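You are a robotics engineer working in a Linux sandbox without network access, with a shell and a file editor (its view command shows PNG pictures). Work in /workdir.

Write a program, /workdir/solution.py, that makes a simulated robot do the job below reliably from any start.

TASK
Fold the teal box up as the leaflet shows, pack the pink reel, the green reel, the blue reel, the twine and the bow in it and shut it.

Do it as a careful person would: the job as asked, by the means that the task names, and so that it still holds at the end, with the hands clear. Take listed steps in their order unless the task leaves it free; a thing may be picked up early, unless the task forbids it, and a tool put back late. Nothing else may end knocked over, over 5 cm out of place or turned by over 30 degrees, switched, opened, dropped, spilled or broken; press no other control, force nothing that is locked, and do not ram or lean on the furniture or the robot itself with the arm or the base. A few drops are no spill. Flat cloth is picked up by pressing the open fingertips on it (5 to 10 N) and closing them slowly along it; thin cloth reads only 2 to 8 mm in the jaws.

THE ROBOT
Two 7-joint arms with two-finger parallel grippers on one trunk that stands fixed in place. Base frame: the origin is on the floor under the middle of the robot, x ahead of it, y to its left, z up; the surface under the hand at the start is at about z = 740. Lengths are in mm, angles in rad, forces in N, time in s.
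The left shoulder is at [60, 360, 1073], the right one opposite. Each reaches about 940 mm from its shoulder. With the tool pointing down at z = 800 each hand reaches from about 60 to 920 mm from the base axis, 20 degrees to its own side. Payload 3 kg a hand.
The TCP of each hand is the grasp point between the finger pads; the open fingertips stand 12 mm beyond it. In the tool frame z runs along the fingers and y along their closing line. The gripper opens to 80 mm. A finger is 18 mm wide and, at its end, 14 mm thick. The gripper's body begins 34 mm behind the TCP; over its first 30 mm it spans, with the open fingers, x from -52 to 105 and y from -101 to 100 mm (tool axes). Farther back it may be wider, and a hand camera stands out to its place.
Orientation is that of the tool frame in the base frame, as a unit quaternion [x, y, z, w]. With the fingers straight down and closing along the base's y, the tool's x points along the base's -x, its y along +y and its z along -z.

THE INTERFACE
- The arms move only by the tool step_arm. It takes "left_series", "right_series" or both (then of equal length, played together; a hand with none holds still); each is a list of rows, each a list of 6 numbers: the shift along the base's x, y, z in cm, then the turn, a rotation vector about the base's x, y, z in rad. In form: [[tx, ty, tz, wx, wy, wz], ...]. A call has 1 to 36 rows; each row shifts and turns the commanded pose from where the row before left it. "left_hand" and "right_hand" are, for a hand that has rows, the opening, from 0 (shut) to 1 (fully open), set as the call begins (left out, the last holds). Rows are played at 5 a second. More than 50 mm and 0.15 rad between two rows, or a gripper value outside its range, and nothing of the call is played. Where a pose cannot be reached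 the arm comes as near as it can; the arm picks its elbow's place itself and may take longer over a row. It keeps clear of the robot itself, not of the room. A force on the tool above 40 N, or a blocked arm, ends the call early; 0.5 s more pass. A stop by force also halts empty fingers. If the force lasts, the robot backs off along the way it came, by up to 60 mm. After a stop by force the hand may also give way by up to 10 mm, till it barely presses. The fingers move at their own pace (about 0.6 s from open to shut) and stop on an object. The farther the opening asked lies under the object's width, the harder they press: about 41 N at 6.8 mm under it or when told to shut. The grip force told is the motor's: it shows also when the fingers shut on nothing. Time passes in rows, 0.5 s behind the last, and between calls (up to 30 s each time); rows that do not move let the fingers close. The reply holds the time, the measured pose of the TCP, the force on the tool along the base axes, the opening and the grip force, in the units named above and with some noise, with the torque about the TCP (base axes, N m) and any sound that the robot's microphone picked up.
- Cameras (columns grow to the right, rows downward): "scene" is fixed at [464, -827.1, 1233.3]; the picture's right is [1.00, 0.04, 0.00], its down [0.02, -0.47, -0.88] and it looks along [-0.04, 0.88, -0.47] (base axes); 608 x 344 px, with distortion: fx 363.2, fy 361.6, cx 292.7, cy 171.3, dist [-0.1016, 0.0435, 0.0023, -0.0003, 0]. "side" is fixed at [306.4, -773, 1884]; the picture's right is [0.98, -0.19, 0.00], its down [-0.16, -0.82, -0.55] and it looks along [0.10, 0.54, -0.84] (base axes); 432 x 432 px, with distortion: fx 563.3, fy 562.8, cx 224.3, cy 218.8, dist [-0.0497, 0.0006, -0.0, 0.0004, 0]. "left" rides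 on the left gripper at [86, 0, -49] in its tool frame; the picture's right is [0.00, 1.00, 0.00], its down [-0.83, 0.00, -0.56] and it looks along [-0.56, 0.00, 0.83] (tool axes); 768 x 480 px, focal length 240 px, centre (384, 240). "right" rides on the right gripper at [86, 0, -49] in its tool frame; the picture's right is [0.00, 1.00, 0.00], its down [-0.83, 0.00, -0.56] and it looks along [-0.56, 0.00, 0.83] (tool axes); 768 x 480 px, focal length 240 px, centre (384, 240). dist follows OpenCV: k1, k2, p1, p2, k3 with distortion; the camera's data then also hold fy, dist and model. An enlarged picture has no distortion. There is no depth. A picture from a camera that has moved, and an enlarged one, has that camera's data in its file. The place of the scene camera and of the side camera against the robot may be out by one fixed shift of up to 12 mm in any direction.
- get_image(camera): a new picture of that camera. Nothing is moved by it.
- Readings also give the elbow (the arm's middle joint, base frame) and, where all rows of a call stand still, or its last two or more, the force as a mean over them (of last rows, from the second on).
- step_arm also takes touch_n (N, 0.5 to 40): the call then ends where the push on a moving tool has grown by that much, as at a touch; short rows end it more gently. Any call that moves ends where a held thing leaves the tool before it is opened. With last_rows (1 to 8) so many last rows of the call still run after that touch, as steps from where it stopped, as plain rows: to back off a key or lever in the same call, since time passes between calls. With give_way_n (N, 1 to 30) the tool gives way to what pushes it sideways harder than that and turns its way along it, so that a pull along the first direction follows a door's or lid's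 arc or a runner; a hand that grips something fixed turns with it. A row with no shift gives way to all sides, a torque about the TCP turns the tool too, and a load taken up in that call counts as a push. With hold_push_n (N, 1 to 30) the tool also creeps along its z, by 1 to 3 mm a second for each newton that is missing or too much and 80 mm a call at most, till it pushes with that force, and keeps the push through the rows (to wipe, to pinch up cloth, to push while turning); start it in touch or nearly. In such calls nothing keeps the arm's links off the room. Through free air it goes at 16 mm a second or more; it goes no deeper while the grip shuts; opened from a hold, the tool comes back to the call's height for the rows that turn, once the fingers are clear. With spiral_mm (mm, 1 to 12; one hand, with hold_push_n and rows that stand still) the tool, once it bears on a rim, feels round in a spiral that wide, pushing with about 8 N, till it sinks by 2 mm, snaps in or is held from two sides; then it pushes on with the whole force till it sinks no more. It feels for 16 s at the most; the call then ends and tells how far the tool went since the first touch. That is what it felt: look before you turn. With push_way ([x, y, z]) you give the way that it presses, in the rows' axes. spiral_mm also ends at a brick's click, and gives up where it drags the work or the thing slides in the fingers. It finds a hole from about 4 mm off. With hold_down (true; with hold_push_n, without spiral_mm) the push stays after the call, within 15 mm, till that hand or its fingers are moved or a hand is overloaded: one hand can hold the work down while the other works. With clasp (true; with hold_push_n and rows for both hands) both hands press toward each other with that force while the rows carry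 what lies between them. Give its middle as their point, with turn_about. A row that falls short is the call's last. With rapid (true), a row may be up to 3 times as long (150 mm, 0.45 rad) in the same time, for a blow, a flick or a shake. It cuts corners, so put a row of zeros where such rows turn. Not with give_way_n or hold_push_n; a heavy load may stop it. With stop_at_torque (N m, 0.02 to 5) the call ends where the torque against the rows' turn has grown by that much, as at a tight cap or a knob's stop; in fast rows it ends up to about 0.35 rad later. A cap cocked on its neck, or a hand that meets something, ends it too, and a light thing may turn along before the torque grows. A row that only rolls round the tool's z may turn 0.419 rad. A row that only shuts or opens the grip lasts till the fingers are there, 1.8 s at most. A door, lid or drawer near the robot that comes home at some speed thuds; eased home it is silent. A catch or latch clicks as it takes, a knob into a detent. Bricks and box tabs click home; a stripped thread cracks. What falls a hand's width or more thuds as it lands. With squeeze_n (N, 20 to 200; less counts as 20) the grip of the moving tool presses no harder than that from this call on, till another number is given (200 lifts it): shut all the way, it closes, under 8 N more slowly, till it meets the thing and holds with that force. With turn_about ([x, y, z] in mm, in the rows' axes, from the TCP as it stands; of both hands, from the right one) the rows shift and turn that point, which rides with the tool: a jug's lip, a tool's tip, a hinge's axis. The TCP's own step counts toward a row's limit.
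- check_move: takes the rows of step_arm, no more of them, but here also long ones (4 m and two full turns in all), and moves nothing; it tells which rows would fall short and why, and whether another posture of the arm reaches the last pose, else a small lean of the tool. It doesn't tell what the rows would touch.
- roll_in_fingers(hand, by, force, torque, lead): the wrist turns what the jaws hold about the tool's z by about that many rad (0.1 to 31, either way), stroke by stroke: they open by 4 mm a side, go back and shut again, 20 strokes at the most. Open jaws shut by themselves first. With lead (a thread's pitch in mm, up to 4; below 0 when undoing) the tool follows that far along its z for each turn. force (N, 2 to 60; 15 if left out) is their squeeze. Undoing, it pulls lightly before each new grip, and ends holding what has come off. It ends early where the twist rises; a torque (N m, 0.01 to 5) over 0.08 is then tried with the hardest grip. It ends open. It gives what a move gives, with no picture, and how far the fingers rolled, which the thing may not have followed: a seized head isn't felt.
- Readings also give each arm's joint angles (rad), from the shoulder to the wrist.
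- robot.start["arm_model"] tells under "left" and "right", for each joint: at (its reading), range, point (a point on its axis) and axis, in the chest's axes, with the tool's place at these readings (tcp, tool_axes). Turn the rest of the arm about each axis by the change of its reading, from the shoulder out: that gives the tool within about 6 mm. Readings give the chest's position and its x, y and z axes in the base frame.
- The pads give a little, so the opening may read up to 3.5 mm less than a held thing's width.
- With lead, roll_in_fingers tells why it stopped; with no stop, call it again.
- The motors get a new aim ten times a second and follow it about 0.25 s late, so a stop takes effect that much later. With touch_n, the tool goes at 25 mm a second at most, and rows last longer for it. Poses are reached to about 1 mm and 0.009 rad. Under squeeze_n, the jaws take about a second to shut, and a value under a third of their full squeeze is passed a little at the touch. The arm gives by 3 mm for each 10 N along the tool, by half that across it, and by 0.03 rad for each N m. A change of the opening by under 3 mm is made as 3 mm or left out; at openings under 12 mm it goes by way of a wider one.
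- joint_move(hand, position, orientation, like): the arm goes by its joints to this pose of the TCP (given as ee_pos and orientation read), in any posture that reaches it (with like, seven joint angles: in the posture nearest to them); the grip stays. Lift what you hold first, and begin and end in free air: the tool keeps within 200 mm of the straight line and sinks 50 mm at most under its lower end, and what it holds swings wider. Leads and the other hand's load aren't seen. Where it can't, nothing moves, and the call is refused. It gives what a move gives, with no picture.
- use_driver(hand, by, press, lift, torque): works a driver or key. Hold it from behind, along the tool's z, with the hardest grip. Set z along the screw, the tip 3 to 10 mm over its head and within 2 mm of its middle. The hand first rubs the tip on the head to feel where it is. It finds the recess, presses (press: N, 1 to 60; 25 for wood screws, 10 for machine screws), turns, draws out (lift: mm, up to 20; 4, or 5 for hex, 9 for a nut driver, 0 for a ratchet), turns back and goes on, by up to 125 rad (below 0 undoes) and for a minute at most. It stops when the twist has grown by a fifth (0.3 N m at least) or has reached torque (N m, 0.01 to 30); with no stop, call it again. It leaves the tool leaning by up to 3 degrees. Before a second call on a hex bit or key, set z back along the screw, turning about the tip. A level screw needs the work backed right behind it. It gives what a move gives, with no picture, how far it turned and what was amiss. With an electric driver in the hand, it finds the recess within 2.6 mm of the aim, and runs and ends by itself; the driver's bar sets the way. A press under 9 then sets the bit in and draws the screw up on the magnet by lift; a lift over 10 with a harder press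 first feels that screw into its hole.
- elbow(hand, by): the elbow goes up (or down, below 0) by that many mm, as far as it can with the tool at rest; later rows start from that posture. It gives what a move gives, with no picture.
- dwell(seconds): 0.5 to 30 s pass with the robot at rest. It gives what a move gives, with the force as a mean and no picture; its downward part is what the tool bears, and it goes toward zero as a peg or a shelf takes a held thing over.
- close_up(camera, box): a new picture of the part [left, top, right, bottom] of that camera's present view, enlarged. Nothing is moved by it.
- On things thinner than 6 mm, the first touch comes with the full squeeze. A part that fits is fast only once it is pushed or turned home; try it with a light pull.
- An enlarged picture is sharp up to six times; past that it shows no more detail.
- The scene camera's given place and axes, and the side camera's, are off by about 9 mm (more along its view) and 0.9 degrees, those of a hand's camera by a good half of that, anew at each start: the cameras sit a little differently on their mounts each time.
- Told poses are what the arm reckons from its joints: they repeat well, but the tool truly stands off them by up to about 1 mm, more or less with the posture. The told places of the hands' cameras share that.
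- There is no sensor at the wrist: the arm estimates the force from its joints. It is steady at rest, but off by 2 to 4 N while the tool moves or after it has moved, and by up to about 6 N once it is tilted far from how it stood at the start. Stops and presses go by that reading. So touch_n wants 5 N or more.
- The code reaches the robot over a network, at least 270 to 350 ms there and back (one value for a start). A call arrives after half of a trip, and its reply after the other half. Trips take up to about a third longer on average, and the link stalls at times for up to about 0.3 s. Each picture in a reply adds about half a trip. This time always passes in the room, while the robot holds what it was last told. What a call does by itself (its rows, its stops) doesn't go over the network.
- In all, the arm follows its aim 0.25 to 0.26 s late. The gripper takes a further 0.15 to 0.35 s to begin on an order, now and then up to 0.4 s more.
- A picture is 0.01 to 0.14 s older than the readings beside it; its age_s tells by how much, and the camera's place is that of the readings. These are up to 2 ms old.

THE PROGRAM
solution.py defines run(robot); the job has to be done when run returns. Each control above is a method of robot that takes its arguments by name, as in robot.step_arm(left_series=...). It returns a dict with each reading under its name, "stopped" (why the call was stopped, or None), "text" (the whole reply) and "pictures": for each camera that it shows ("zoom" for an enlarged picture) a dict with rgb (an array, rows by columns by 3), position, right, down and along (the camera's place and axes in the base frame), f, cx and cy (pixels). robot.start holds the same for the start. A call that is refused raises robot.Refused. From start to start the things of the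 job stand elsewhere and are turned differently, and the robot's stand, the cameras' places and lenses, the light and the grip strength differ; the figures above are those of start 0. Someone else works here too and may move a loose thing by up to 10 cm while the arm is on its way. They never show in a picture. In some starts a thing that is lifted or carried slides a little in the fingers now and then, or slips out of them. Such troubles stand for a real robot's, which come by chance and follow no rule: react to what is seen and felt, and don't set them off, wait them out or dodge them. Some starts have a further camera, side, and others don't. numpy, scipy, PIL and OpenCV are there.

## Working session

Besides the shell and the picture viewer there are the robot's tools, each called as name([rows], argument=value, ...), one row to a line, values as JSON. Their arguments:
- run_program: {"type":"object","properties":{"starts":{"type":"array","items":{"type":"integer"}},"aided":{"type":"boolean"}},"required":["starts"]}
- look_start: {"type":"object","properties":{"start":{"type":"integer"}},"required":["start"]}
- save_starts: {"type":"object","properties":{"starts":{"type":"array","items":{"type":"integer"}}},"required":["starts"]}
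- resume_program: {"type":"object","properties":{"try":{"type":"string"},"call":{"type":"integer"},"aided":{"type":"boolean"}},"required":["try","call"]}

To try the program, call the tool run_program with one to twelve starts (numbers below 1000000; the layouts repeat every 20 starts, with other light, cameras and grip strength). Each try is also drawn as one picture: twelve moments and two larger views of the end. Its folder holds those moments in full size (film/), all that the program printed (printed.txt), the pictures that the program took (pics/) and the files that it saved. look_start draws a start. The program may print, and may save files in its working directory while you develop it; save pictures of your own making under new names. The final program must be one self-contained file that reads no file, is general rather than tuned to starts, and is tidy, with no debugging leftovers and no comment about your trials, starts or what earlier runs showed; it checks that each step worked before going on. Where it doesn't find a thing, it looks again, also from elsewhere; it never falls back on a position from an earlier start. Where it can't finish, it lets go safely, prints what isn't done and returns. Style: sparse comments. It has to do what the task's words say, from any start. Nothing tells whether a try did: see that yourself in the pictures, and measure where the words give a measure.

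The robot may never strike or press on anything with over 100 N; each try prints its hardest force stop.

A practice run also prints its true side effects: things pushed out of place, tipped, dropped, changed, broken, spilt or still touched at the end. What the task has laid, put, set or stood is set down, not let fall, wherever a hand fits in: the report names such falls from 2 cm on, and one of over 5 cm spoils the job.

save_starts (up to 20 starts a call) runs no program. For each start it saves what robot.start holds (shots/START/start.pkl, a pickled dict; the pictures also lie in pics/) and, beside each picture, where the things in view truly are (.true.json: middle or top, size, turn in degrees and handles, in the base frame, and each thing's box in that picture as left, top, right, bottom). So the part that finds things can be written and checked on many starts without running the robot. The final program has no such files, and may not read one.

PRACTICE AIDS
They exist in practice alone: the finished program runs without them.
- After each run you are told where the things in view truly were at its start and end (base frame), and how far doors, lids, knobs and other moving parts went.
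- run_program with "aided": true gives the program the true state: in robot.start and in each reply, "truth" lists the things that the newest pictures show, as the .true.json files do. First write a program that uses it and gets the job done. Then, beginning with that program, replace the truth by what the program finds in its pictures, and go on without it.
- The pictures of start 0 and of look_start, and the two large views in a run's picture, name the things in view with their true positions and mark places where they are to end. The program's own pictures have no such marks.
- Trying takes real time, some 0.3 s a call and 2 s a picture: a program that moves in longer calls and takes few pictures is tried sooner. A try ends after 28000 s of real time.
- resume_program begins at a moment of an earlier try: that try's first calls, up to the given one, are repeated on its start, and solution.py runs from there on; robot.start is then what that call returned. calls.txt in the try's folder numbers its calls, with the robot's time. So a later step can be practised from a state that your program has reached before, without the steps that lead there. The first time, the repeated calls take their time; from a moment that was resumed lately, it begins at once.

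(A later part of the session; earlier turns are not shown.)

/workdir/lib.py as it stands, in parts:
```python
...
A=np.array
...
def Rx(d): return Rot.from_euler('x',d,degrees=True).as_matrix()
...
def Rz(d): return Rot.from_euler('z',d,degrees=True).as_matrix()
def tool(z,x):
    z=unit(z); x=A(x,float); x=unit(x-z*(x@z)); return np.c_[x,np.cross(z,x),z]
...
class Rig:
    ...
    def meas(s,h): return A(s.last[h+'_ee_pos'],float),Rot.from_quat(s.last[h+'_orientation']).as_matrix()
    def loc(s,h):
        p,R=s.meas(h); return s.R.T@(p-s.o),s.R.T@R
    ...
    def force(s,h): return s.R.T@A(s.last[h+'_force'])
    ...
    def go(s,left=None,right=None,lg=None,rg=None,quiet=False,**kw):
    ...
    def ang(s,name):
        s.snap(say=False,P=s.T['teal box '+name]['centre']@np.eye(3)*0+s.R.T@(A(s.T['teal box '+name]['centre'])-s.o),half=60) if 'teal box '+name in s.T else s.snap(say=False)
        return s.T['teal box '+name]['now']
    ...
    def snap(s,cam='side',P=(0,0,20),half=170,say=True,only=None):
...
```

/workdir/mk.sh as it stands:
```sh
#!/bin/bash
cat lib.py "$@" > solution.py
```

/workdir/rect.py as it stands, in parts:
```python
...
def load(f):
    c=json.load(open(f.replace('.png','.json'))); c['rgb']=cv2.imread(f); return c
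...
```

run_program(starts=[2], aided=true)

```text
start 2: the program ran to its end; ended at 106 s after 68 calls; force stops 2, the hardest at 47 N; side effects: rb box is still touched; picture: runs/021_start2/film.png
truly, at the start (base frame, mm): teal box middle [528.0, -179.0, 741.0], turned 178.0 degrees; pink reel middle [709.0, 117.0, 757.0], turned 62.0 degrees; teal box inside top [528.0, -181.0, 743.0], turned 178.0 degrees; green reel middle [635.0, 66.0, 757.0], turned 62.0 degrees; blue reel middle [635.0, 157.0, 757.0], turned 62.0 degrees; twine middle [561.0, 106.0, 757.0], turned 62.0 degrees; bow middle [561.0, 196.0, 757.0], turned 62.0 degrees; teal box back wall middle [524.0, -284.0, 741.0], turned to -0.0 degrees (shut 90.0, open 0.0); teal box left back ear middle [634.0, -288.0, 741.0], turned to 0.0 degrees (shut 90.0, open 0.0); teal box left side middle [638.0, -183.0, 741.0], turned to 0.0 degrees (shut 90.0, open 0.0); yellow t-shirt middle [601.0, 409.0, 770.0], its own corners (two of the hem, then the upper outer ends) [[571.0, 397.0, 751.0], [596.0, 392.0, 741.0], [661.0, 324.0, 741.0], [578.0, 510.0, 742.0]], the middle of its top edge [647.0, 427.0, 742.0], 22% lying open; teal box lid middle [521.0, -384.0, 741.0], turned to 0.0 degrees (shut 90.0, open 0.0); gift wrap work board middle [617.0, 121.0, 744.0], turned 62.0 degrees; teal box left lid wing middle [621.0, -391.0, 741.0], turned to 0.0 degrees (shut 90.0, open 0.0); teal box right back ear middle [415.0, -279.0, 741.0], turned to 0.0 degrees (shut 90.0, open 0.0); teal box right side middle [418.0, -175.0, 741.0], turned to 0.0 degrees (shut 90.0, open 0.0)
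truly, at the end (base frame, mm): teal box middle [548.0, -180.0, 741.0], turned -178.0 degrees; pink reel middle [709.0, 117.0, 757.0], turned 62.0 degrees; teal box inside top [548.0, -182.0, 743.0], turned -178.0 degrees; green reel middle [635.0, 66.0, 757.0], turned 62.0 degrees; blue reel middle [635.0, 157.0, 757.0], turned 62.0 degrees; twine middle [561.0, 106.0, 757.0], turned 62.0 degrees; bow middle [561.0, 196.0, 757.0], turned 62.0 degrees; teal box front wall middle [544.0, -75.0, 742.0], turned to 0.1 degrees (shut 90.0, open 0.0); teal box wall top middle [543.0, -48.0, 742.0], turned to -0.0 degrees (shut 90.0, open 0.0); teal box right side middle [438.0, -183.0, 742.0], turned to 0.5 degrees (shut 90.0, open 0.0); teal box right back ear middle [441.0, -288.0, 742.0], turned to 0.0 degrees (shut 90.0, open 0.0); teal box inner wall middle [543.0, -21.0, 742.0], turned to -0.0 degrees (shut 90.0, open 0.0); teal box left front ear middle [654.0, -69.0, 742.0], turned to 0.2 degrees (shut 90.0, open 0.0); teal box left side middle [658.0, -176.0, 742.0], turned to 0.0 degrees (shut 90.0, open 0.0); teal box right front ear middle [434.0, -76.0, 742.0], turned to 0.0 degrees (shut 90.0, open 0.0); teal box back wall middle [551.0, -285.0, 741.0], turned to -0.0 degrees (shut 90.0, open 0.0)
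truly, parts that move: teal box back wall turns from 90 (shut) to 0 (open) degrees: -0 at the start, -0.3 to 0.1 on the way, -0 at the end; teal box left back ear turns from 90 (shut) to 0 (open) degrees: 0 at the start, 0 to 0 on the way, 0 at the end; teal box left side turns from 90 (shut) to 0 (open) degrees: 0 at the start, 0 to 0 on the way, 0 at the end; teal box lid turns from 90 (shut) to 0 (open) degrees: 0 at the start, 0 to 0 on the way, 0 at the end; teal box left lid wing turns from 90 (shut) to 0 (open) degrees: 0 at the start, 0 to 0 on the way, 0 at the end; teal box right back ear turns from 90 (shut) to 0 (open) degrees: 0 at the start, 0 to 0 on the way, 0 at the end; teal box right side turns from 90 (shut) to 0 (open) degrees: 0 at the start, 0 to 14.7 on the way, 0.5 at the end; teal box front wall turns from 90 (shut) to 0 (open) degrees: -0 at the start, -0 to 0.2 on the way, 0.1 at the end
t13 L p[-29.9, -61.6, 17.3] e[0.1, 0.4, 9.3] a0.2 F[2.2, -2.2, 4.0] g79.9 stopped in row 11 (left hand): the f 
t16 L p[-30.1, -61.3, 17.0] e[-0.2, 0.3, -0.3] a0.2 F[5.3, -6.1, 23.3] g79.9  
t21 R p[154.7, 60.7, 13.5] e[0.7, 0.7, 3.5] a0.2 F[-0.2, -0.2, 3.2] g0.0 stopped in row 10 (right hand): the  
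dep 2 edge 132.9 z0 13.5: | -0.2,0.0 F5.1,4.5 a0.0 | -2.4,5.6 F3.4,-2.4 a6.8 | -4.1,12.1 F5.0,-3.7 a13.3  rest 0.0 [ 2.8 -4.  23.8]
dep 4 edge 130.5 z0 13.5: | -2.2,0.2 F9.1,1.7 a-0.0 | -3.3,5.9 F7.3,-2.6 a7.2 | -5.4,12.0 F9.0,-3.0 a14.7  rest 0.0 [-0.8 -2.6 24.1]
dep 6 edge 127.6 z0 13.5: | -1.8,-0.1 F13.6,6.1 a0.0 | -4.4,5.5 F8.1,-1.3 a6.8 | -5.6,11.1 F8.9,-2.3 a13.9  rest 0.0 [-2.1 -1.9 23.1]
t76 R p[136.7, 61.5, 15.2] e[6.9, 1.5, 2.0] a0.7 F[2.0, 1.2, 1.5] g9.9 stopped in row 6 (right hand): the force on the tool passed its limit at 47 N (the readings are from after the stop); the commanded pose is now the measured one 
STALL? t80 R p[125.6, 59.9, 18.4] e[-2.8, -0.1, -2.2] a0.1 F[0.3, -0.2, 0.8] g0.0  
STALL? t83 R p[123.2, 59.1, 24.5] e[-3.3, -0.9, -2.4] a0.1 F[0.2, -0.2, 1.3] g0.0  
STALL? t84 R p[141.7, 60.1, 19.6] e[-3.2, 0.1, -1.9] a0.1 F[-0.5, 1.6, -0.1] g0.0  
dep 8 edge 124.8 z0 13.5: | -9.6,0.0 F5.0,10.3 a-0.0 | -12.2,4.9 F0.3,0.8 a0.5 | -14.6,11.0 F0.2,1.3 a0.5  rest 0.5 [ 2.6 -0.2  3.3]
t88 R p[146.6, 59.7, 13.3] e[11.6, -0.3, -1.2] a0.1 F[0.4, 0.7, 3.2] g0.0 stopped in row 4 (right hand): the force on the tool passed its limit at 40 N (the readings are from after the stop); the commanded pose is now the measured one 
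dep 5 edge 133.6 z0 13.5: | -4.2,0.1 F0.3,1.6 a0.5 | -5.7,7.4 F-2.1,1.2 a0.5 | -8.1,13.7 F-1.5,0.4 a0.5 | -10.8,19.4 F-1.3,1.0 a0.5 | -13.6,24.7 F-1.3,0.0 a0.5 | -17.1,30.2 F-0.7,-0.8 a0.5  rest 0.5 [ 3.1 -0.3  3.4]
   side BOX[-20.0, 0.0, 1.0],-178.0,0
```

```bash
cd /workdir && cat > e2.py <<'EOF'
def main(robot):
    g=Rig(robot); g.strict=False
    HL=Rz(0)@Rx(20)@tool([0,0,-1],[0,1,0])
    R=Rx(-10)@tool([0,0,-1],[0,1,0]); off=13; Y=60
    g.go(left=[([-20,-200,200],tool([0,0,-1],[0,-1,0])),([-20,-200,200],tool([0,0,-1],[-1,0,0])),([-30,-62,120],HL),([-30,-62,24],HL)],right=[([160,Y,150],R),([156,Y,20],R)],lg=80,rg=0,quiet=True)
    g.go(left=[([-30,-62,8],HL,16)],touch_n=6)
    p=g.loc('left')[0]
    g.go(left=[(p+[3,-2,0],HL,12)],hold_push_n=24,hold_down=True,push_way=[0,0,-1])
    g.go(right=[([138+off,Y,17],R,3),([138+off,Y,17],R,1)],quiet=True)
    g.go(right=[([138+off,Y,10],R,16)],touch_n=6)
    z0=g.loc('right')[0][2]
    dep=4
    g.go(right=[([138+off,Y,z0+3],R,2),([137+off,Y,z0+1.5],R,3)],quiet=True)
    g.go(right=[([127+off,Y,z0+1.5],R,20)],touch_n=5,quiet=True)
    x=g.loc('right')[0][0]
    def arc(a,dep,dz=-0.3):
        t=np.radians(a); return (A([x-47+(47-dep)*np.cos(t),Y,z0+dz+47*np.sin(t)]),R,2)
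    o=f'dep {dep} edge {x-off:.1f} z0 {z0:.1f}: '
    g.go(right=[arc(0,-1),arc(0,dep),arc(0,dep)],quiet=True)
    for a in (0,9,17,25,32,40,50):
        w=arc(a,dep+0.1*a)
        g.go(right=[w,w],quiet=True)
        q=g.loc('right')[0]
        o+=f"| {q[0]-x:.1f},{q[2]-z0:.1f} F{g.force('right')[0]:.1f},{g.force('right')[2]:.1f} a{g.ang('right side')} "
    print(o)
    g.snap()
EOF
./mk.sh e2.py
```

```text
(no output)
```

run_program(starts=[2], aided=true)

```text
start 2: the program ran to its end; ended at 44 s after 24 calls; force stops 0; side effects: rb box is still touched; rb box right side is still touched; picture: runs/022_start2/film.png
truly, at the start (base frame, mm): teal box middle [528.0, -179.0, 741.0], turned 178.0 degrees; pink reel middle [709.0, 117.0, 757.0], turned 62.0 degrees; teal box inside top [528.0, -181.0, 743.0], turned 178.0 degrees; green reel middle [635.0, 66.0, 757.0], turned 62.0 degrees; blue reel middle [635.0, 157.0, 757.0], turned 62.0 degrees; twine middle [561.0, 106.0, 757.0], turned 62.0 degrees; bow middle [561.0, 196.0, 757.0], turned 62.0 degrees; teal box back wall middle [524.0, -284.0, 741.0], turned to -0.0 degrees (shut 90.0, open 0.0); teal box left back ear middle [634.0, -288.0, 741.0], turned to 0.0 degrees (shut 90.0, open 0.0); teal box left side middle [638.0, -183.0, 741.0], turned to 0.0 degrees (shut 90.0, open 0.0); yellow t-shirt middle [601.0, 409.0, 770.0], its own corners (two of the hem, then the upper outer ends) [[571.0, 397.0, 751.0], [596.0, 392.0, 741.0], [661.0, 324.0, 741.0], [578.0, 510.0, 742.0]], the middle of its top edge [647.0, 427.0, 742.0], 22% lying open; teal box lid middle [521.0, -384.0, 741.0], turned to 0.0 degrees (shut 90.0, open 0.0); gift wrap work board middle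 [617.0, 121.0, 744.0], turned 62.0 degrees; teal box left lid wing middle [621.0, -391.0, 741.0], turned to 0.0 degrees (shut 90.0, open 0.0); teal box right back ear middle [415.0, -279.0, 741.0], turned to 0.0 degrees (shut 90.0, open 0.0); teal box right side middle [418.0, -175.0, 741.0], turned to 0.0 degrees (shut 90.0, open 0.0)
truly, at the end (base frame, mm): teal box middle [531.0, -178.0, 741.0], turned 179.0 degrees; pink reel middle [709.0, 117.0, 757.0], turned 62.0 degrees; teal box inside top [531.0, -180.0, 743.0], turned 179.0 degrees; green reel middle [635.0, 66.0, 757.0], turned 62.0 degrees; blue reel middle [635.0, 157.0, 757.0], turned 62.0 degrees; twine middle [561.0, 106.0, 757.0], turned 62.0 degrees; bow middle [561.0, 196.0, 757.0], turned 62.0 degrees; teal box front wall middle [533.0, -73.0, 742.0], turned to 0.2 degrees (shut 90.0, open 0.0); teal box right back ear middle [428.0, -281.0, 759.0], turned to 0.0 degrees (shut 90.0, open 0.0); teal box right side middle [429.0, -176.0, 760.0], turned to 49.5 degrees (shut 90.0, open 0.0); teal box wall top middle [533.0, -46.0, 742.0], turned to -0.0 degrees (shut 90.0, open 0.0); teal box left front ear middle [643.0, -73.0, 742.0], turned to 0.2 degrees (shut 90.0, open 0.0); teal box inner wall middle [534.0, -20.0, 742.0], turned to -0.0 degrees (shut 90.0, open 0.0); teal box left side middle [641.0, -180.0, 742.0], turned to 0.0 degrees (shut 90.0, open 0.0); teal box right front ear middle [431.0, -69.0, 759.0], turned to 0.0 degrees (shut 90.0, open 0.0); teal box back wall middle [529.0, -283.0, 741.0], turned to -0.0 degrees (shut 90.0, open 0.0)
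truly, parts that move: teal box back wall turns from 90 (shut) to 0 (open) degrees: -0 at the start, -0.2 to -0 on the way, -0 at the end; teal box left back ear turns from 90 (shut) to 0 (open) degrees: 0 at the start, 0 to 0 on the way, 0 at the end; teal box left side turns from 90 (shut) to 0 (open) degrees: 0 at the start, 0 to 0 on the way, 0 at the end; teal box lid turns from 90 (shut) to 0 (open) degrees: 0 at the start, 0 to 0 on the way, 0 at the end; teal box left lid wing turns from 90 (shut) to 0 (open) degrees: 0 at the start, 0 to 0 on the way, 0 at the end; teal box right back ear turns from 90 (shut) to 0 (open) degrees: 0 at the start, 0 to 0 on the way, 0 at the end; teal box right side turns from 90 (shut) to 0 (open) degrees: 0 at the start, 0 to 49.5 on the way, 49.5 at the end; teal box front wall turns from 90 (shut) to 0 (open) degrees: -0 at the start, -0 to 0.2 on the way, 0.2 at the end
t13 L p[-29.9, -61.3, 17.3] e[0.1, 0.7, 9.3] a0.2 F[1.1, -2.0, 3.8] g79.9 stopped in row 10 (left hand): the f 
t16 L p[-29.9, -61.4, 17.0] e[-3.0, 1.9, -0.3] a0.7 F[-3.2, 2.4, 23.9] g79.9  
t21 R p[150.8, 60.3, 13.4] e[-0.2, 0.3, 3.4] a0.3 F[0.5, 0.8, 2.1] g0.0 stopped in row 11 (right hand): the  
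dep 4 edge 133.2 z0 13.4: | -1.7,0.2 F7.7,1.1 a-0.0 | -2.6,5.9 F7.6,-3.2 a7.0 | -4.5,11.8 F8.2,-5.0 a14.2 | -7.2,18.4 F7.7,-4.0 a22.7 | -10.1,23.8 F7.8,-2.2 a30.5 | -14.2,29.2 F8.0,0.0 a38.7 | -20.1,35.8 F7.2,0.8 a49.5 
   side BOX[-3.0, -1.0, 1.0],179.0,0 right_side=50
```

```bash
cd /workdir && cat > e2.py <<'EOF'
def main(robot):
    g=Rig(robot); g.strict=False
    R=Rx(-10)@tool([0,0,-1],[0,1,0]); off=13; Y=60
    p=g.loc('right')[0]
    def tip(a,r=38):
        t=np.radians(a); return (A([86.5+r*np.cos(t)+1.5*np.sin(t)+off,Y,1.5+r*np.sin(t)-1.5*np.cos(t)+13.4]),R,2)
    g.go(right=[(p+[8,0,-10],R,4),(p+[25,0,-15],R,4),(p+[25,0,-15],R,2)],quiet=True); g.cmd['right']=g.meas('right')
    rest=g.ang('right side'); print('rest',rest)
    for top in (65,80,95,110,125,140,155,170,178):
        g.go(right=[tip(a) for a in np.arange(rest,top,10)]+[tip(top),tip(top)],quiet=True)
        F=g.force('right'); a=g.ang('right side')
        g.go(right=[tip(b) for b in np.arange(top,rest-5,-10)]+[tip(rest-5,40),tip(rest-5,40)],quiet=True)
        F0=g.force('right'); rest=g.ang('right side')
        print(top,'max',a,'F',F.round(1),'rest',rest,F0.round(1),'L',g.force('left').round(1)); g.snap(say=True) if top in (110,178) else 0
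EOF
./mk.sh e2.py
```

```text
(no output)
```

resume_program(try="022_start2", call=24, aided=true)

```text
start 2: the program ran to its end; ended at 144 s after 40 calls; force stops 0; side effects: rb box is still touched; picture: runs/023_start2/film.png
truly, at the start (base frame, mm): teal box middle [528.0, -179.0, 741.0], turned 178.0 degrees; pink reel middle [709.0, 117.0, 757.0], turned 62.0 degrees; teal box inside top [528.0, -181.0, 743.0], turned 178.0 degrees; green reel middle [635.0, 66.0, 757.0], turned 62.0 degrees; blue reel middle [635.0, 157.0, 757.0], turned 62.0 degrees; twine middle [561.0, 106.0, 757.0], turned 62.0 degrees; bow middle [561.0, 196.0, 757.0], turned 62.0 degrees; teal box back wall middle [524.0, -284.0, 741.0], turned to -0.0 degrees (shut 90.0, open 0.0); teal box left back ear middle [634.0, -288.0, 741.0], turned to 0.0 degrees (shut 90.0, open 0.0); teal box left side middle [638.0, -183.0, 741.0], turned to 0.0 degrees (shut 90.0, open 0.0); yellow t-shirt middle [601.0, 409.0, 770.0], its own corners (two of the hem, then the upper outer ends) [[571.0, 397.0, 751.0], [596.0, 392.0, 741.0], [661.0, 324.0, 741.0], [578.0, 510.0, 742.0]], the middle of its top edge [647.0, 427.0, 742.0], 22% lying open; teal box lid middle [521.0, -384.0, 741.0], turned to 0.0 degrees (shut 90.0, open 0.0); gift wrap work board middle [617.0, 121.0, 744.0], turned 62.0 degrees; teal box left lid wing middle [621.0, -391.0, 741.0], turned to 0.0 degrees (shut 90.0, open 0.0); teal box right back ear middle [415.0, -279.0, 741.0], turned to 0.0 degrees (shut 90.0, open 0.0); teal box right side middle [418.0, -175.0, 741.0], turned to 0.0 degrees (shut 90.0, open 0.0)
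truly, at the end (base frame, mm): teal box middle [534.0, -177.0, 741.0], turned -179.0 degrees; pink reel middle [709.0, 117.0, 757.0], turned 62.0 degrees; teal box inside top [534.0, -179.0, 743.0], turned -179.0 degrees; green reel middle [635.0, 66.0, 757.0], turned 62.0 degrees; blue reel middle [635.0, 157.0, 757.0], turned 62.0 degrees; twine middle [561.0, 106.0, 757.0], turned 62.0 degrees; bow middle [561.0, 196.0, 757.0], turned 62.0 degrees; teal box right back ear middle [434.0, -278.0, 766.0], turned to -35.7 degrees (shut 90.0, open 0.0); teal box front wall middle [533.0, -72.0, 742.0], turned to 0.1 degrees (shut 90.0, open 0.0); teal box right side middle [449.0, -179.0, 765.0], turned to 92.3 degrees (shut 90.0, open 0.0); teal box wall top middle [532.0, -45.0, 742.0], turned to -0.0 degrees (shut 90.0, open 0.0); teal box left front ear middle [643.0, -69.0, 742.0], turned to 0.2 degrees (shut 90.0, open 0.0); teal box left side middle [644.0, -176.0, 742.0], turned to 0.0 degrees (shut 90.0, open 0.0); teal box inner wall middle [532.0, -19.0, 742.0], turned to -0.0 degrees (shut 90.0, open 0.0); teal box back wall middle [535.0, -283.0, 742.0], turned to 0.0 degrees (shut 90.0, open 0.0); teal box right front ear middle [432.0, -76.0, 766.0], turned to -32.2 degrees (shut 90.0, open 0.0)
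truly, parts that move: teal box back wall turns from 90 (shut) to 0 (open) degrees: -0 at the start, -0.2 to -0 on the way, 0 at the end; teal box left back ear turns from 90 (shut) to 0 (open) degrees: 0 at the start, 0 to 0 on the way, 0 at the end; teal box left side turns from 90 (shut) to 0 (open) degrees: 0 at the start, 0 to 0 on the way, 0 at the end; teal box lid turns from 90 (shut) to 0 (open) degrees: 0 at the start, 0 to 0 on the way, 0 at the end; teal box left lid wing turns from 90 (shut) to 0 (open) degrees: 0 at the start, 0 to 0 on the way, 0 at the end; teal box right back ear turns from 90 (shut) to 0 (open) degrees: 0 at the start, -68.1 to 0 on the way, -35.7 at the end; teal box right side turns from 90 (shut) to 0 (open) degrees: 0 at the start, 0 to 157.6 on the way, 92.3 at the end; teal box front wall turns from 90 (shut) to 0 (open) degrees: -0 at the start, -0 to 0.2 on the way, 0.1 at the end
rest 23.7
65 max 55.5 F [11.4  3.3  8.6] rest 18.2 [4.2 5.2 2.8] L [-2.  -4.6 25.1]
80 max 74.5 F [5.6 0.6 3.3] rest 21.5 [1.8 0.9 2.8] L [-2.2 -4.6 25. ]
95 max 88.0 F [ 3.9 -2.4  2.6] rest 46.7 [-1.5  0.9  1.6] L [-1.8 -4.5 25.1]
110 max 103.4 F [ 5.6 -0.8  1.6] rest 55.7 [-1.2  1.3  1. ] L [-1.9 -3.9 25.2]
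   side BOX[-3.0, -1.0, 1.0],-179.0,0 right_side=56
125 max 117.7 F [ 3.1 -0.3  4.1] rest 64.3 [-1.6  1.   0.2] L [-2.1 -3.7 24.9]
140 max 134.0 F [ 2.6 -1.7  3.5] rest 74.3 [-2.   0.9  0.5] L [-1.6 -3.5 24.9]
155 max 144.0 F [ 5.4  0.8 11.5] rest 82.1 [-1.6  0.9  0.2] L [-1.7 -3.2 24.8]
170 max 156.3 F [ 5.  -1.4 15.7] rest 88.9 [ 0.3 -0.6  0.7] L [-1.7 -3.2 24.7]
178 max 157.6 F [ 7.8 -1.1 23.6] rest 92.3 [-1.5 -0.4 -0.4] L [-1.5 -3.  24.8]
   side BOX[-3.0, -1.0, 1.0],-179.0,0 right_back_ear=-36 right_side=92 right_front_ear=-32
```

```bash
cd /workdir
cat > e2.py <<'EOF'
def main(robot):
    g=Rig(robot); g.strict=False
    R=Rx(-10)@tool([0,0,-1],[0,1,0]); off=13; Y=60
    p=g.loc('right')[0]
    def tip(a,r=38):
        t=np.radians(a); return (A([86.5+r*np.cos(t)+1.5*np.sin(t)+off,Y,1.5+r*np.sin(t)-1.5*np.cos(t)+13.4]),R,1)
    g.go(right=[tip(55,43),tip(60,41),tip(70,39)]+[tip(a) for a in (80,90,100,110)]+[tip(110)],quiet=True)
    print(g.ang('right side'))
    rest=60
    for top,wait in ((110,0),(135,0),(135,0),(135,0),(135,30),(135,120),(135,0)):
        g.go(right=[tip(a) for a in np.arange(rest,top,7)]+[tip(top),tip(top)],quiet=True)
        F=g.force('right'); a=g.ang('right side')
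        for i in range(wait//30): g.last=robot.dwell(seconds=30)
        F1=g.force('right');a1=g.ang('right side')
        g.go(right=[tip(b) for b in np.arange(top,rest-10,-7)]+[tip(rest-10,40),tip(rest-10,40)],quiet=True)
        F0=g.force('right'); rest=g.ang('right side')
        print(top,wait,'max',a,a1,'F',F.round(1),F1.round(1),'rest',rest,F0.round(1))
    for i in range(3):
        robot.dwell(seconds=30); print(g.ang('right side'))
EOF
./mk.sh e2.py
```

```text
(no output)
```

resume_program(try="022_start2", call=24, aided=true)

```text
start 2: the program ran to its end; ended at 351 s after 48 calls; force stops 0; side effects: rb box is still touched; picture: runs/024_start2/film.png
truly, at the start (base frame, mm): teal box middle [528.0, -179.0, 741.0], turned 178.0 degrees; pink reel middle [709.0, 117.0, 757.0], turned 62.0 degrees; teal box inside top [528.0, -181.0, 743.0], turned 178.0 degrees; green reel middle [635.0, 66.0, 757.0], turned 62.0 degrees; blue reel middle [635.0, 157.0, 757.0], turned 62.0 degrees; twine middle [561.0, 106.0, 757.0], turned 62.0 degrees; bow middle [561.0, 196.0, 757.0], turned 62.0 degrees; teal box back wall middle [524.0, -284.0, 741.0], turned to -0.0 degrees (shut 90.0, open 0.0); teal box left back ear middle [634.0, -288.0, 741.0], turned to 0.0 degrees (shut 90.0, open 0.0); teal box left side middle [638.0, -183.0, 741.0], turned to 0.0 degrees (shut 90.0, open 0.0); yellow t-shirt middle [601.0, 409.0, 770.0], its own corners (two of the hem, then the upper outer ends) [[571.0, 397.0, 751.0], [596.0, 392.0, 741.0], [661.0, 324.0, 741.0], [578.0, 510.0, 742.0]], the middle of its top edge [647.0, 427.0, 742.0], 22% lying open; teal box lid middle [521.0, -384.0, 741.0], turned to 0.0 degrees (shut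 90.0, open 0.0); gift wrap work board middle [617.0, 121.0, 744.0], turned 62.0 degrees; teal box left lid wing middle [621.0, -391.0, 741.0], turned to 0.0 degrees (shut 90.0, open 0.0); teal box right back ear middle [415.0, -279.0, 741.0], turned to 0.0 degrees (shut 90.0, open 0.0); teal box right side middle [418.0, -175.0, 741.0], turned to 0.0 degrees (shut 90.0, open 0.0)
truly, at the end (base frame, mm): teal box middle [530.0, -178.0, 741.0], turned 179.0 degrees; pink reel middle [709.0, 117.0, 757.0], turned 62.0 degrees; teal box inside top [530.0, -180.0, 743.0], turned 179.0 degrees; green reel middle [635.0, 66.0, 757.0], turned 62.0 degrees; twine middle [561.0, 106.0, 757.0], turned 62.0 degrees; teal box front wall middle [532.0, -73.0, 742.0], turned to 0.0 degrees (shut 90.0, open 0.0); teal box right back ear middle [438.0, -282.0, 765.0], turned to -1.3 degrees (shut 90.0, open 0.0); teal box right side middle [440.0, -177.0, 765.0], turned to 80.7 degrees (shut 90.0, open 0.0); teal box wall top middle [532.0, -46.0, 742.0], turned to -0.0 degrees (shut 90.0, open 0.0); teal box left front ear middle [642.0, -73.0, 742.0], turned to 0.1 degrees (shut 90.0, open 0.0); teal box inner wall middle [533.0, -20.0, 742.0], turned to -0.0 degrees (shut 90.0, open 0.0); teal box left side middle [640.0, -180.0, 741.0], turned to 0.0 degrees (shut 90.0, open 0.0); teal box right front ear middle [441.0, -70.0, 765.0], turned to -1.2 degrees (shut 90.0, open 0.0); teal box back wall middle [529.0, -284.0, 741.0], turned to -0.0 degrees (shut 90.0, open 0.0); teal box right lid wing middle [427.0, -385.0, 742.0], turned to 0.0 degrees (shut 90.0, open 0.0); teal box left back ear middle [639.0, -285.0, 742.0], turned to 0.0 degrees (shut 90.0, open 0.0)
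truly, parts that move: teal box back wall turns from 90 (shut) to 0 (open) degrees: -0 at the start, -0 to -0 on the way, -0 at the end; teal box left back ear turns from 90 (shut) to 0 (open) degrees: 0 at the start, 0 to 0 on the way, 0 at the end; teal box left side turns from 90 (shut) to 0 (open) degrees: 0 at the start, 0 to 0 on the way, 0 at the end; teal box lid turns from 90 (shut) to 0 (open) degrees: 0 at the start, 0 to 0 on the way, -0 at the end; teal box left lid wing turns from 90 (shut) to 0 (open) degrees: 0 at the start, 0 to 0 on the way, 0 at the end; teal box right back ear turns from 90 (shut) to 0 (open) degrees: 0 at the start, -2.4 to 0 on the way, -1.3 at the end; teal box right side turns from 90 (shut) to 0 (open) degrees: 0 at the start, 0 to 135.6 on the way, 80.7 at the end; teal box front wall turns from 90 (shut) to 0 (open) degrees: 0.2 at the start, 0 to 0.2 on the way, 0 at the end
111.1
110 0 max 110.4 110.4 F [ 5.4  1.  -0.9] [ 5.4  1.  -0.9] rest 61.6 [-0.7  0.6 -0.5]
135 0 max 134.6 134.7 F [ 7.9 -0.8  1.1] [ 7.9 -0.8  1.1] rest 73.8 [-1.8  0.2 -0.3]
STALL? t70 R p[115.9, 58.5, 51.0] e[-2.6, -1.5, 0.9] a0.5 F[-0.7, -0.3, -0.3] g0.0  
135 0 max 134.6 134.6 F [ 4.4 -0.7  0.3] [ 4.4 -0.7  0.3] rest 77.4 [-0.7 -0.3 -0.3]
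STALL? t78 R p[113.7, 58.6, 52.0] e[-2.6, -1.4, 0.7] a0.5 F[-0.2, 0.1, 0.8] g0.0  
135 0 max 135.1 135.1 F [ 4.9 -0.7  2.9] [ 4.9 -0.7  2.9] rest 79.1 [-0.2  0.1  0.8]
STALL? t117 R p[112.1, 58.6, 52.4] e[-3.1, -1.4, 0.7] a0.5 F[-0.7, -1.2, 1.4] g0.0  
135 30 max 135.5 135.6 F [6.5 0.6 3. ] [5.7 0.6 3.2] rest 80.7 [-0.7 -1.2  1.4]
STALL? t248 R p[111.0, 58.0, 52.7] e[-3.1, -2.0, 0.5] a0.5 F[-1.4, -0.1, 0.0] g0.0  
135 120 max 135.4 135.4 F [5.8 0.6 3.6] [4.2 0.9 4.1] rest 80.7 [-1.4 -0.1  0. ]
STALL? t256 R p[111.1, 58.3, 52.7] e[-3.0, -1.7, 0.5] a0.6 F[-0.7, -0.2, 0.5] g0.0  
135 0 max 134.6 134.6 F [ 4.1 -0.6  1.2] [ 4.1 -0.6  1.2] rest 80.7 [-0.7 -0.2  0.5]
80.7
80.7
80.7
```

```bash
cd /workdir
cat rect.py; grep -h "gap" runs/01[3-6]*/printed.txt | cut -c1-90
```

```text
import cv2, json, numpy as np
def load(f):
    c=json.load(open(f.replace('.png','.json'))); c['rgb']=cv2.imread(f); return c
def proj(c,P):
    d=P-np.array(c['position'])
    x=d@np.array(c['right']);y=d@np.array(c['down']);z=d@np.array(c['along'])
    return np.stack([c['cx']+c['f']*x/z,c['cy']+c['f']*y/z],-1),z
def rect(c,o,u,v,w,h,s):
    g=np.mgrid[0:h,0:w].astype(float)
    P=o+g[1][...,None]*u/s+g[0][...,None]*v/s
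    p,z=proj(c,P)
    return cv2.remap(c['rgb'],p[...,0].astype('f'),p[...,1].astype('f'),cv2.INTER_CUBIC)
blk-blk [0. 0. 0.] gap 96 right hand would fall short: row 25, 26, 27, 28, 29, 30, 31, 32,
blk-blk [120.   0.   0.] gap 48 right hand would fall short: row 31, 32, 33, 34, 35, 36 (r
blk-blk [-180.    0.    0.] gap 80 right hand would fall short: row 27, 28, 29, 30, 31, 32
```

```bash
cd /workdir && grep -l "blk-blk" runs/*/printed.txt | xargs cut -c1-200; cat shots/1/pics/000_scene.json; cat > top.py <<'EOF'
import pickle,json,glob,cv2,numpy as np
def projd(c,P):
    d=P-np.array(c['position']); z=d@np.array(c['along']); x=d@np.array(c['right'])/z; y=d@np.array(c['down'])/z
    k=c.get('dist',[0]*5); r=x*x+y*y; f=1+k[0]*r+k[1]*r*r+k[4]*r**3
    xd=x*f+2*k[2]*x*y+k[3]*(r+2*x*x); yd=y*f+k[2]*(r+2*y*y)+2*k[3]*x*y
    u=c['cx']+c['f']*xd; v=c['cy']+c.get('fy',c['f'])*yd
    u[z<1]=-1
    return u.astype('f'),v.astype('f')
ims=[]
for s in range(20):
    S=pickle.load(open(f'shots/{s}/start.pkl','rb'))
    g=np.mgrid[0:220,0:340].astype(float)
    P=np.stack([1100-g[0]*4.5,700-g[1]*4.5,g[0]*0+740],-1)
    out=None
    for cam in ('scene','side'):
        c=S['pictures'][cam]; u,v=projd(c,P)
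        im=cv2.remap(np.ascontiguousarray(c['rgb'][...,::-1]),u,v,cv2.INTER_LINEAR)
        if out is None: out=im
        else:
            m=im.sum(2)>0; out[m]=im[m]
    for x in (300,500,700): cv2.line(out,(0,int((1100-x)/4.5)),(8,int((1100-x)/4.5)),(0,0,255),1)
    for y in (-400,0,400): cv2.line(out,(int((700-y)/4.5),210),(int((700-y)/4.5),220),(0,0,255),1)
    cv2.putText(out,str(s),(3,15),0,.6,(0,255,255),2); ims.append(out)
cv2.imwrite('pics/top.png',np.vstack([np.hstack(ims[i:i+5]) for i in range(0,20,5)]))
EOF
python3 top.py
```

```text
right hand would fall short: row 25, 26, 27, 28, 29, 30, 31, 32, 33, 34, 35, 36 (row 25: the arm would meet the other arm; short by 4.0 mm and 0.0 rad; no clear posture reaches the last pose from here
blk-blk [0. 0. 0.] gap 96 right hand would fall short: row 25, 26, 27, 28, 29, 30, 31, 32, 33, 34, 35, 36 (row 25: the arm would meet the other arm; short b
blk-blk [120.   0.   0.] gap 48 right hand would fall short: row 31, 32, 33, 34, 35, 36 (row 31: the arm would meet the other arm; short by 8.0 mm and 0.0 rad; no
blk-blk [-180.    0.    0.] gap 80 right hand would fall short: row 27, 28, 29, 30, 31, 32, 33, 34, 35, 36 (row 27: the arm would meet the other arm; short by 8.0 mm
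t19 L p[479.4, 40.4, 950.4] e[-0.6, 0.4, 0.4] a0.2 F[1.0, 0.8, 0.4] g0.0 R p[274.8, -252.1, 949.7] e[24.8, -4.1, -0.3] a0.2 F[1.3, 0.5, -0.2] g0.0  ['right hand out of reach, approached as far as the 
ABORT
{"position": [479.3, 610.1, 1122.8], "right": [-0.9872, -0.1595, 0.0], "down": [-0.0568, 0.3516, -0.9344], "along": [0.1491, -0.9225, -0.3561], "f": 437.7, "cx": 292.7, "cy": 171.3, "fy": 435.7, "dist": [-0.1016, 0.0435, 0.0023, -0.0003, 0], "model": "radial", "age_s": 0.065}
```

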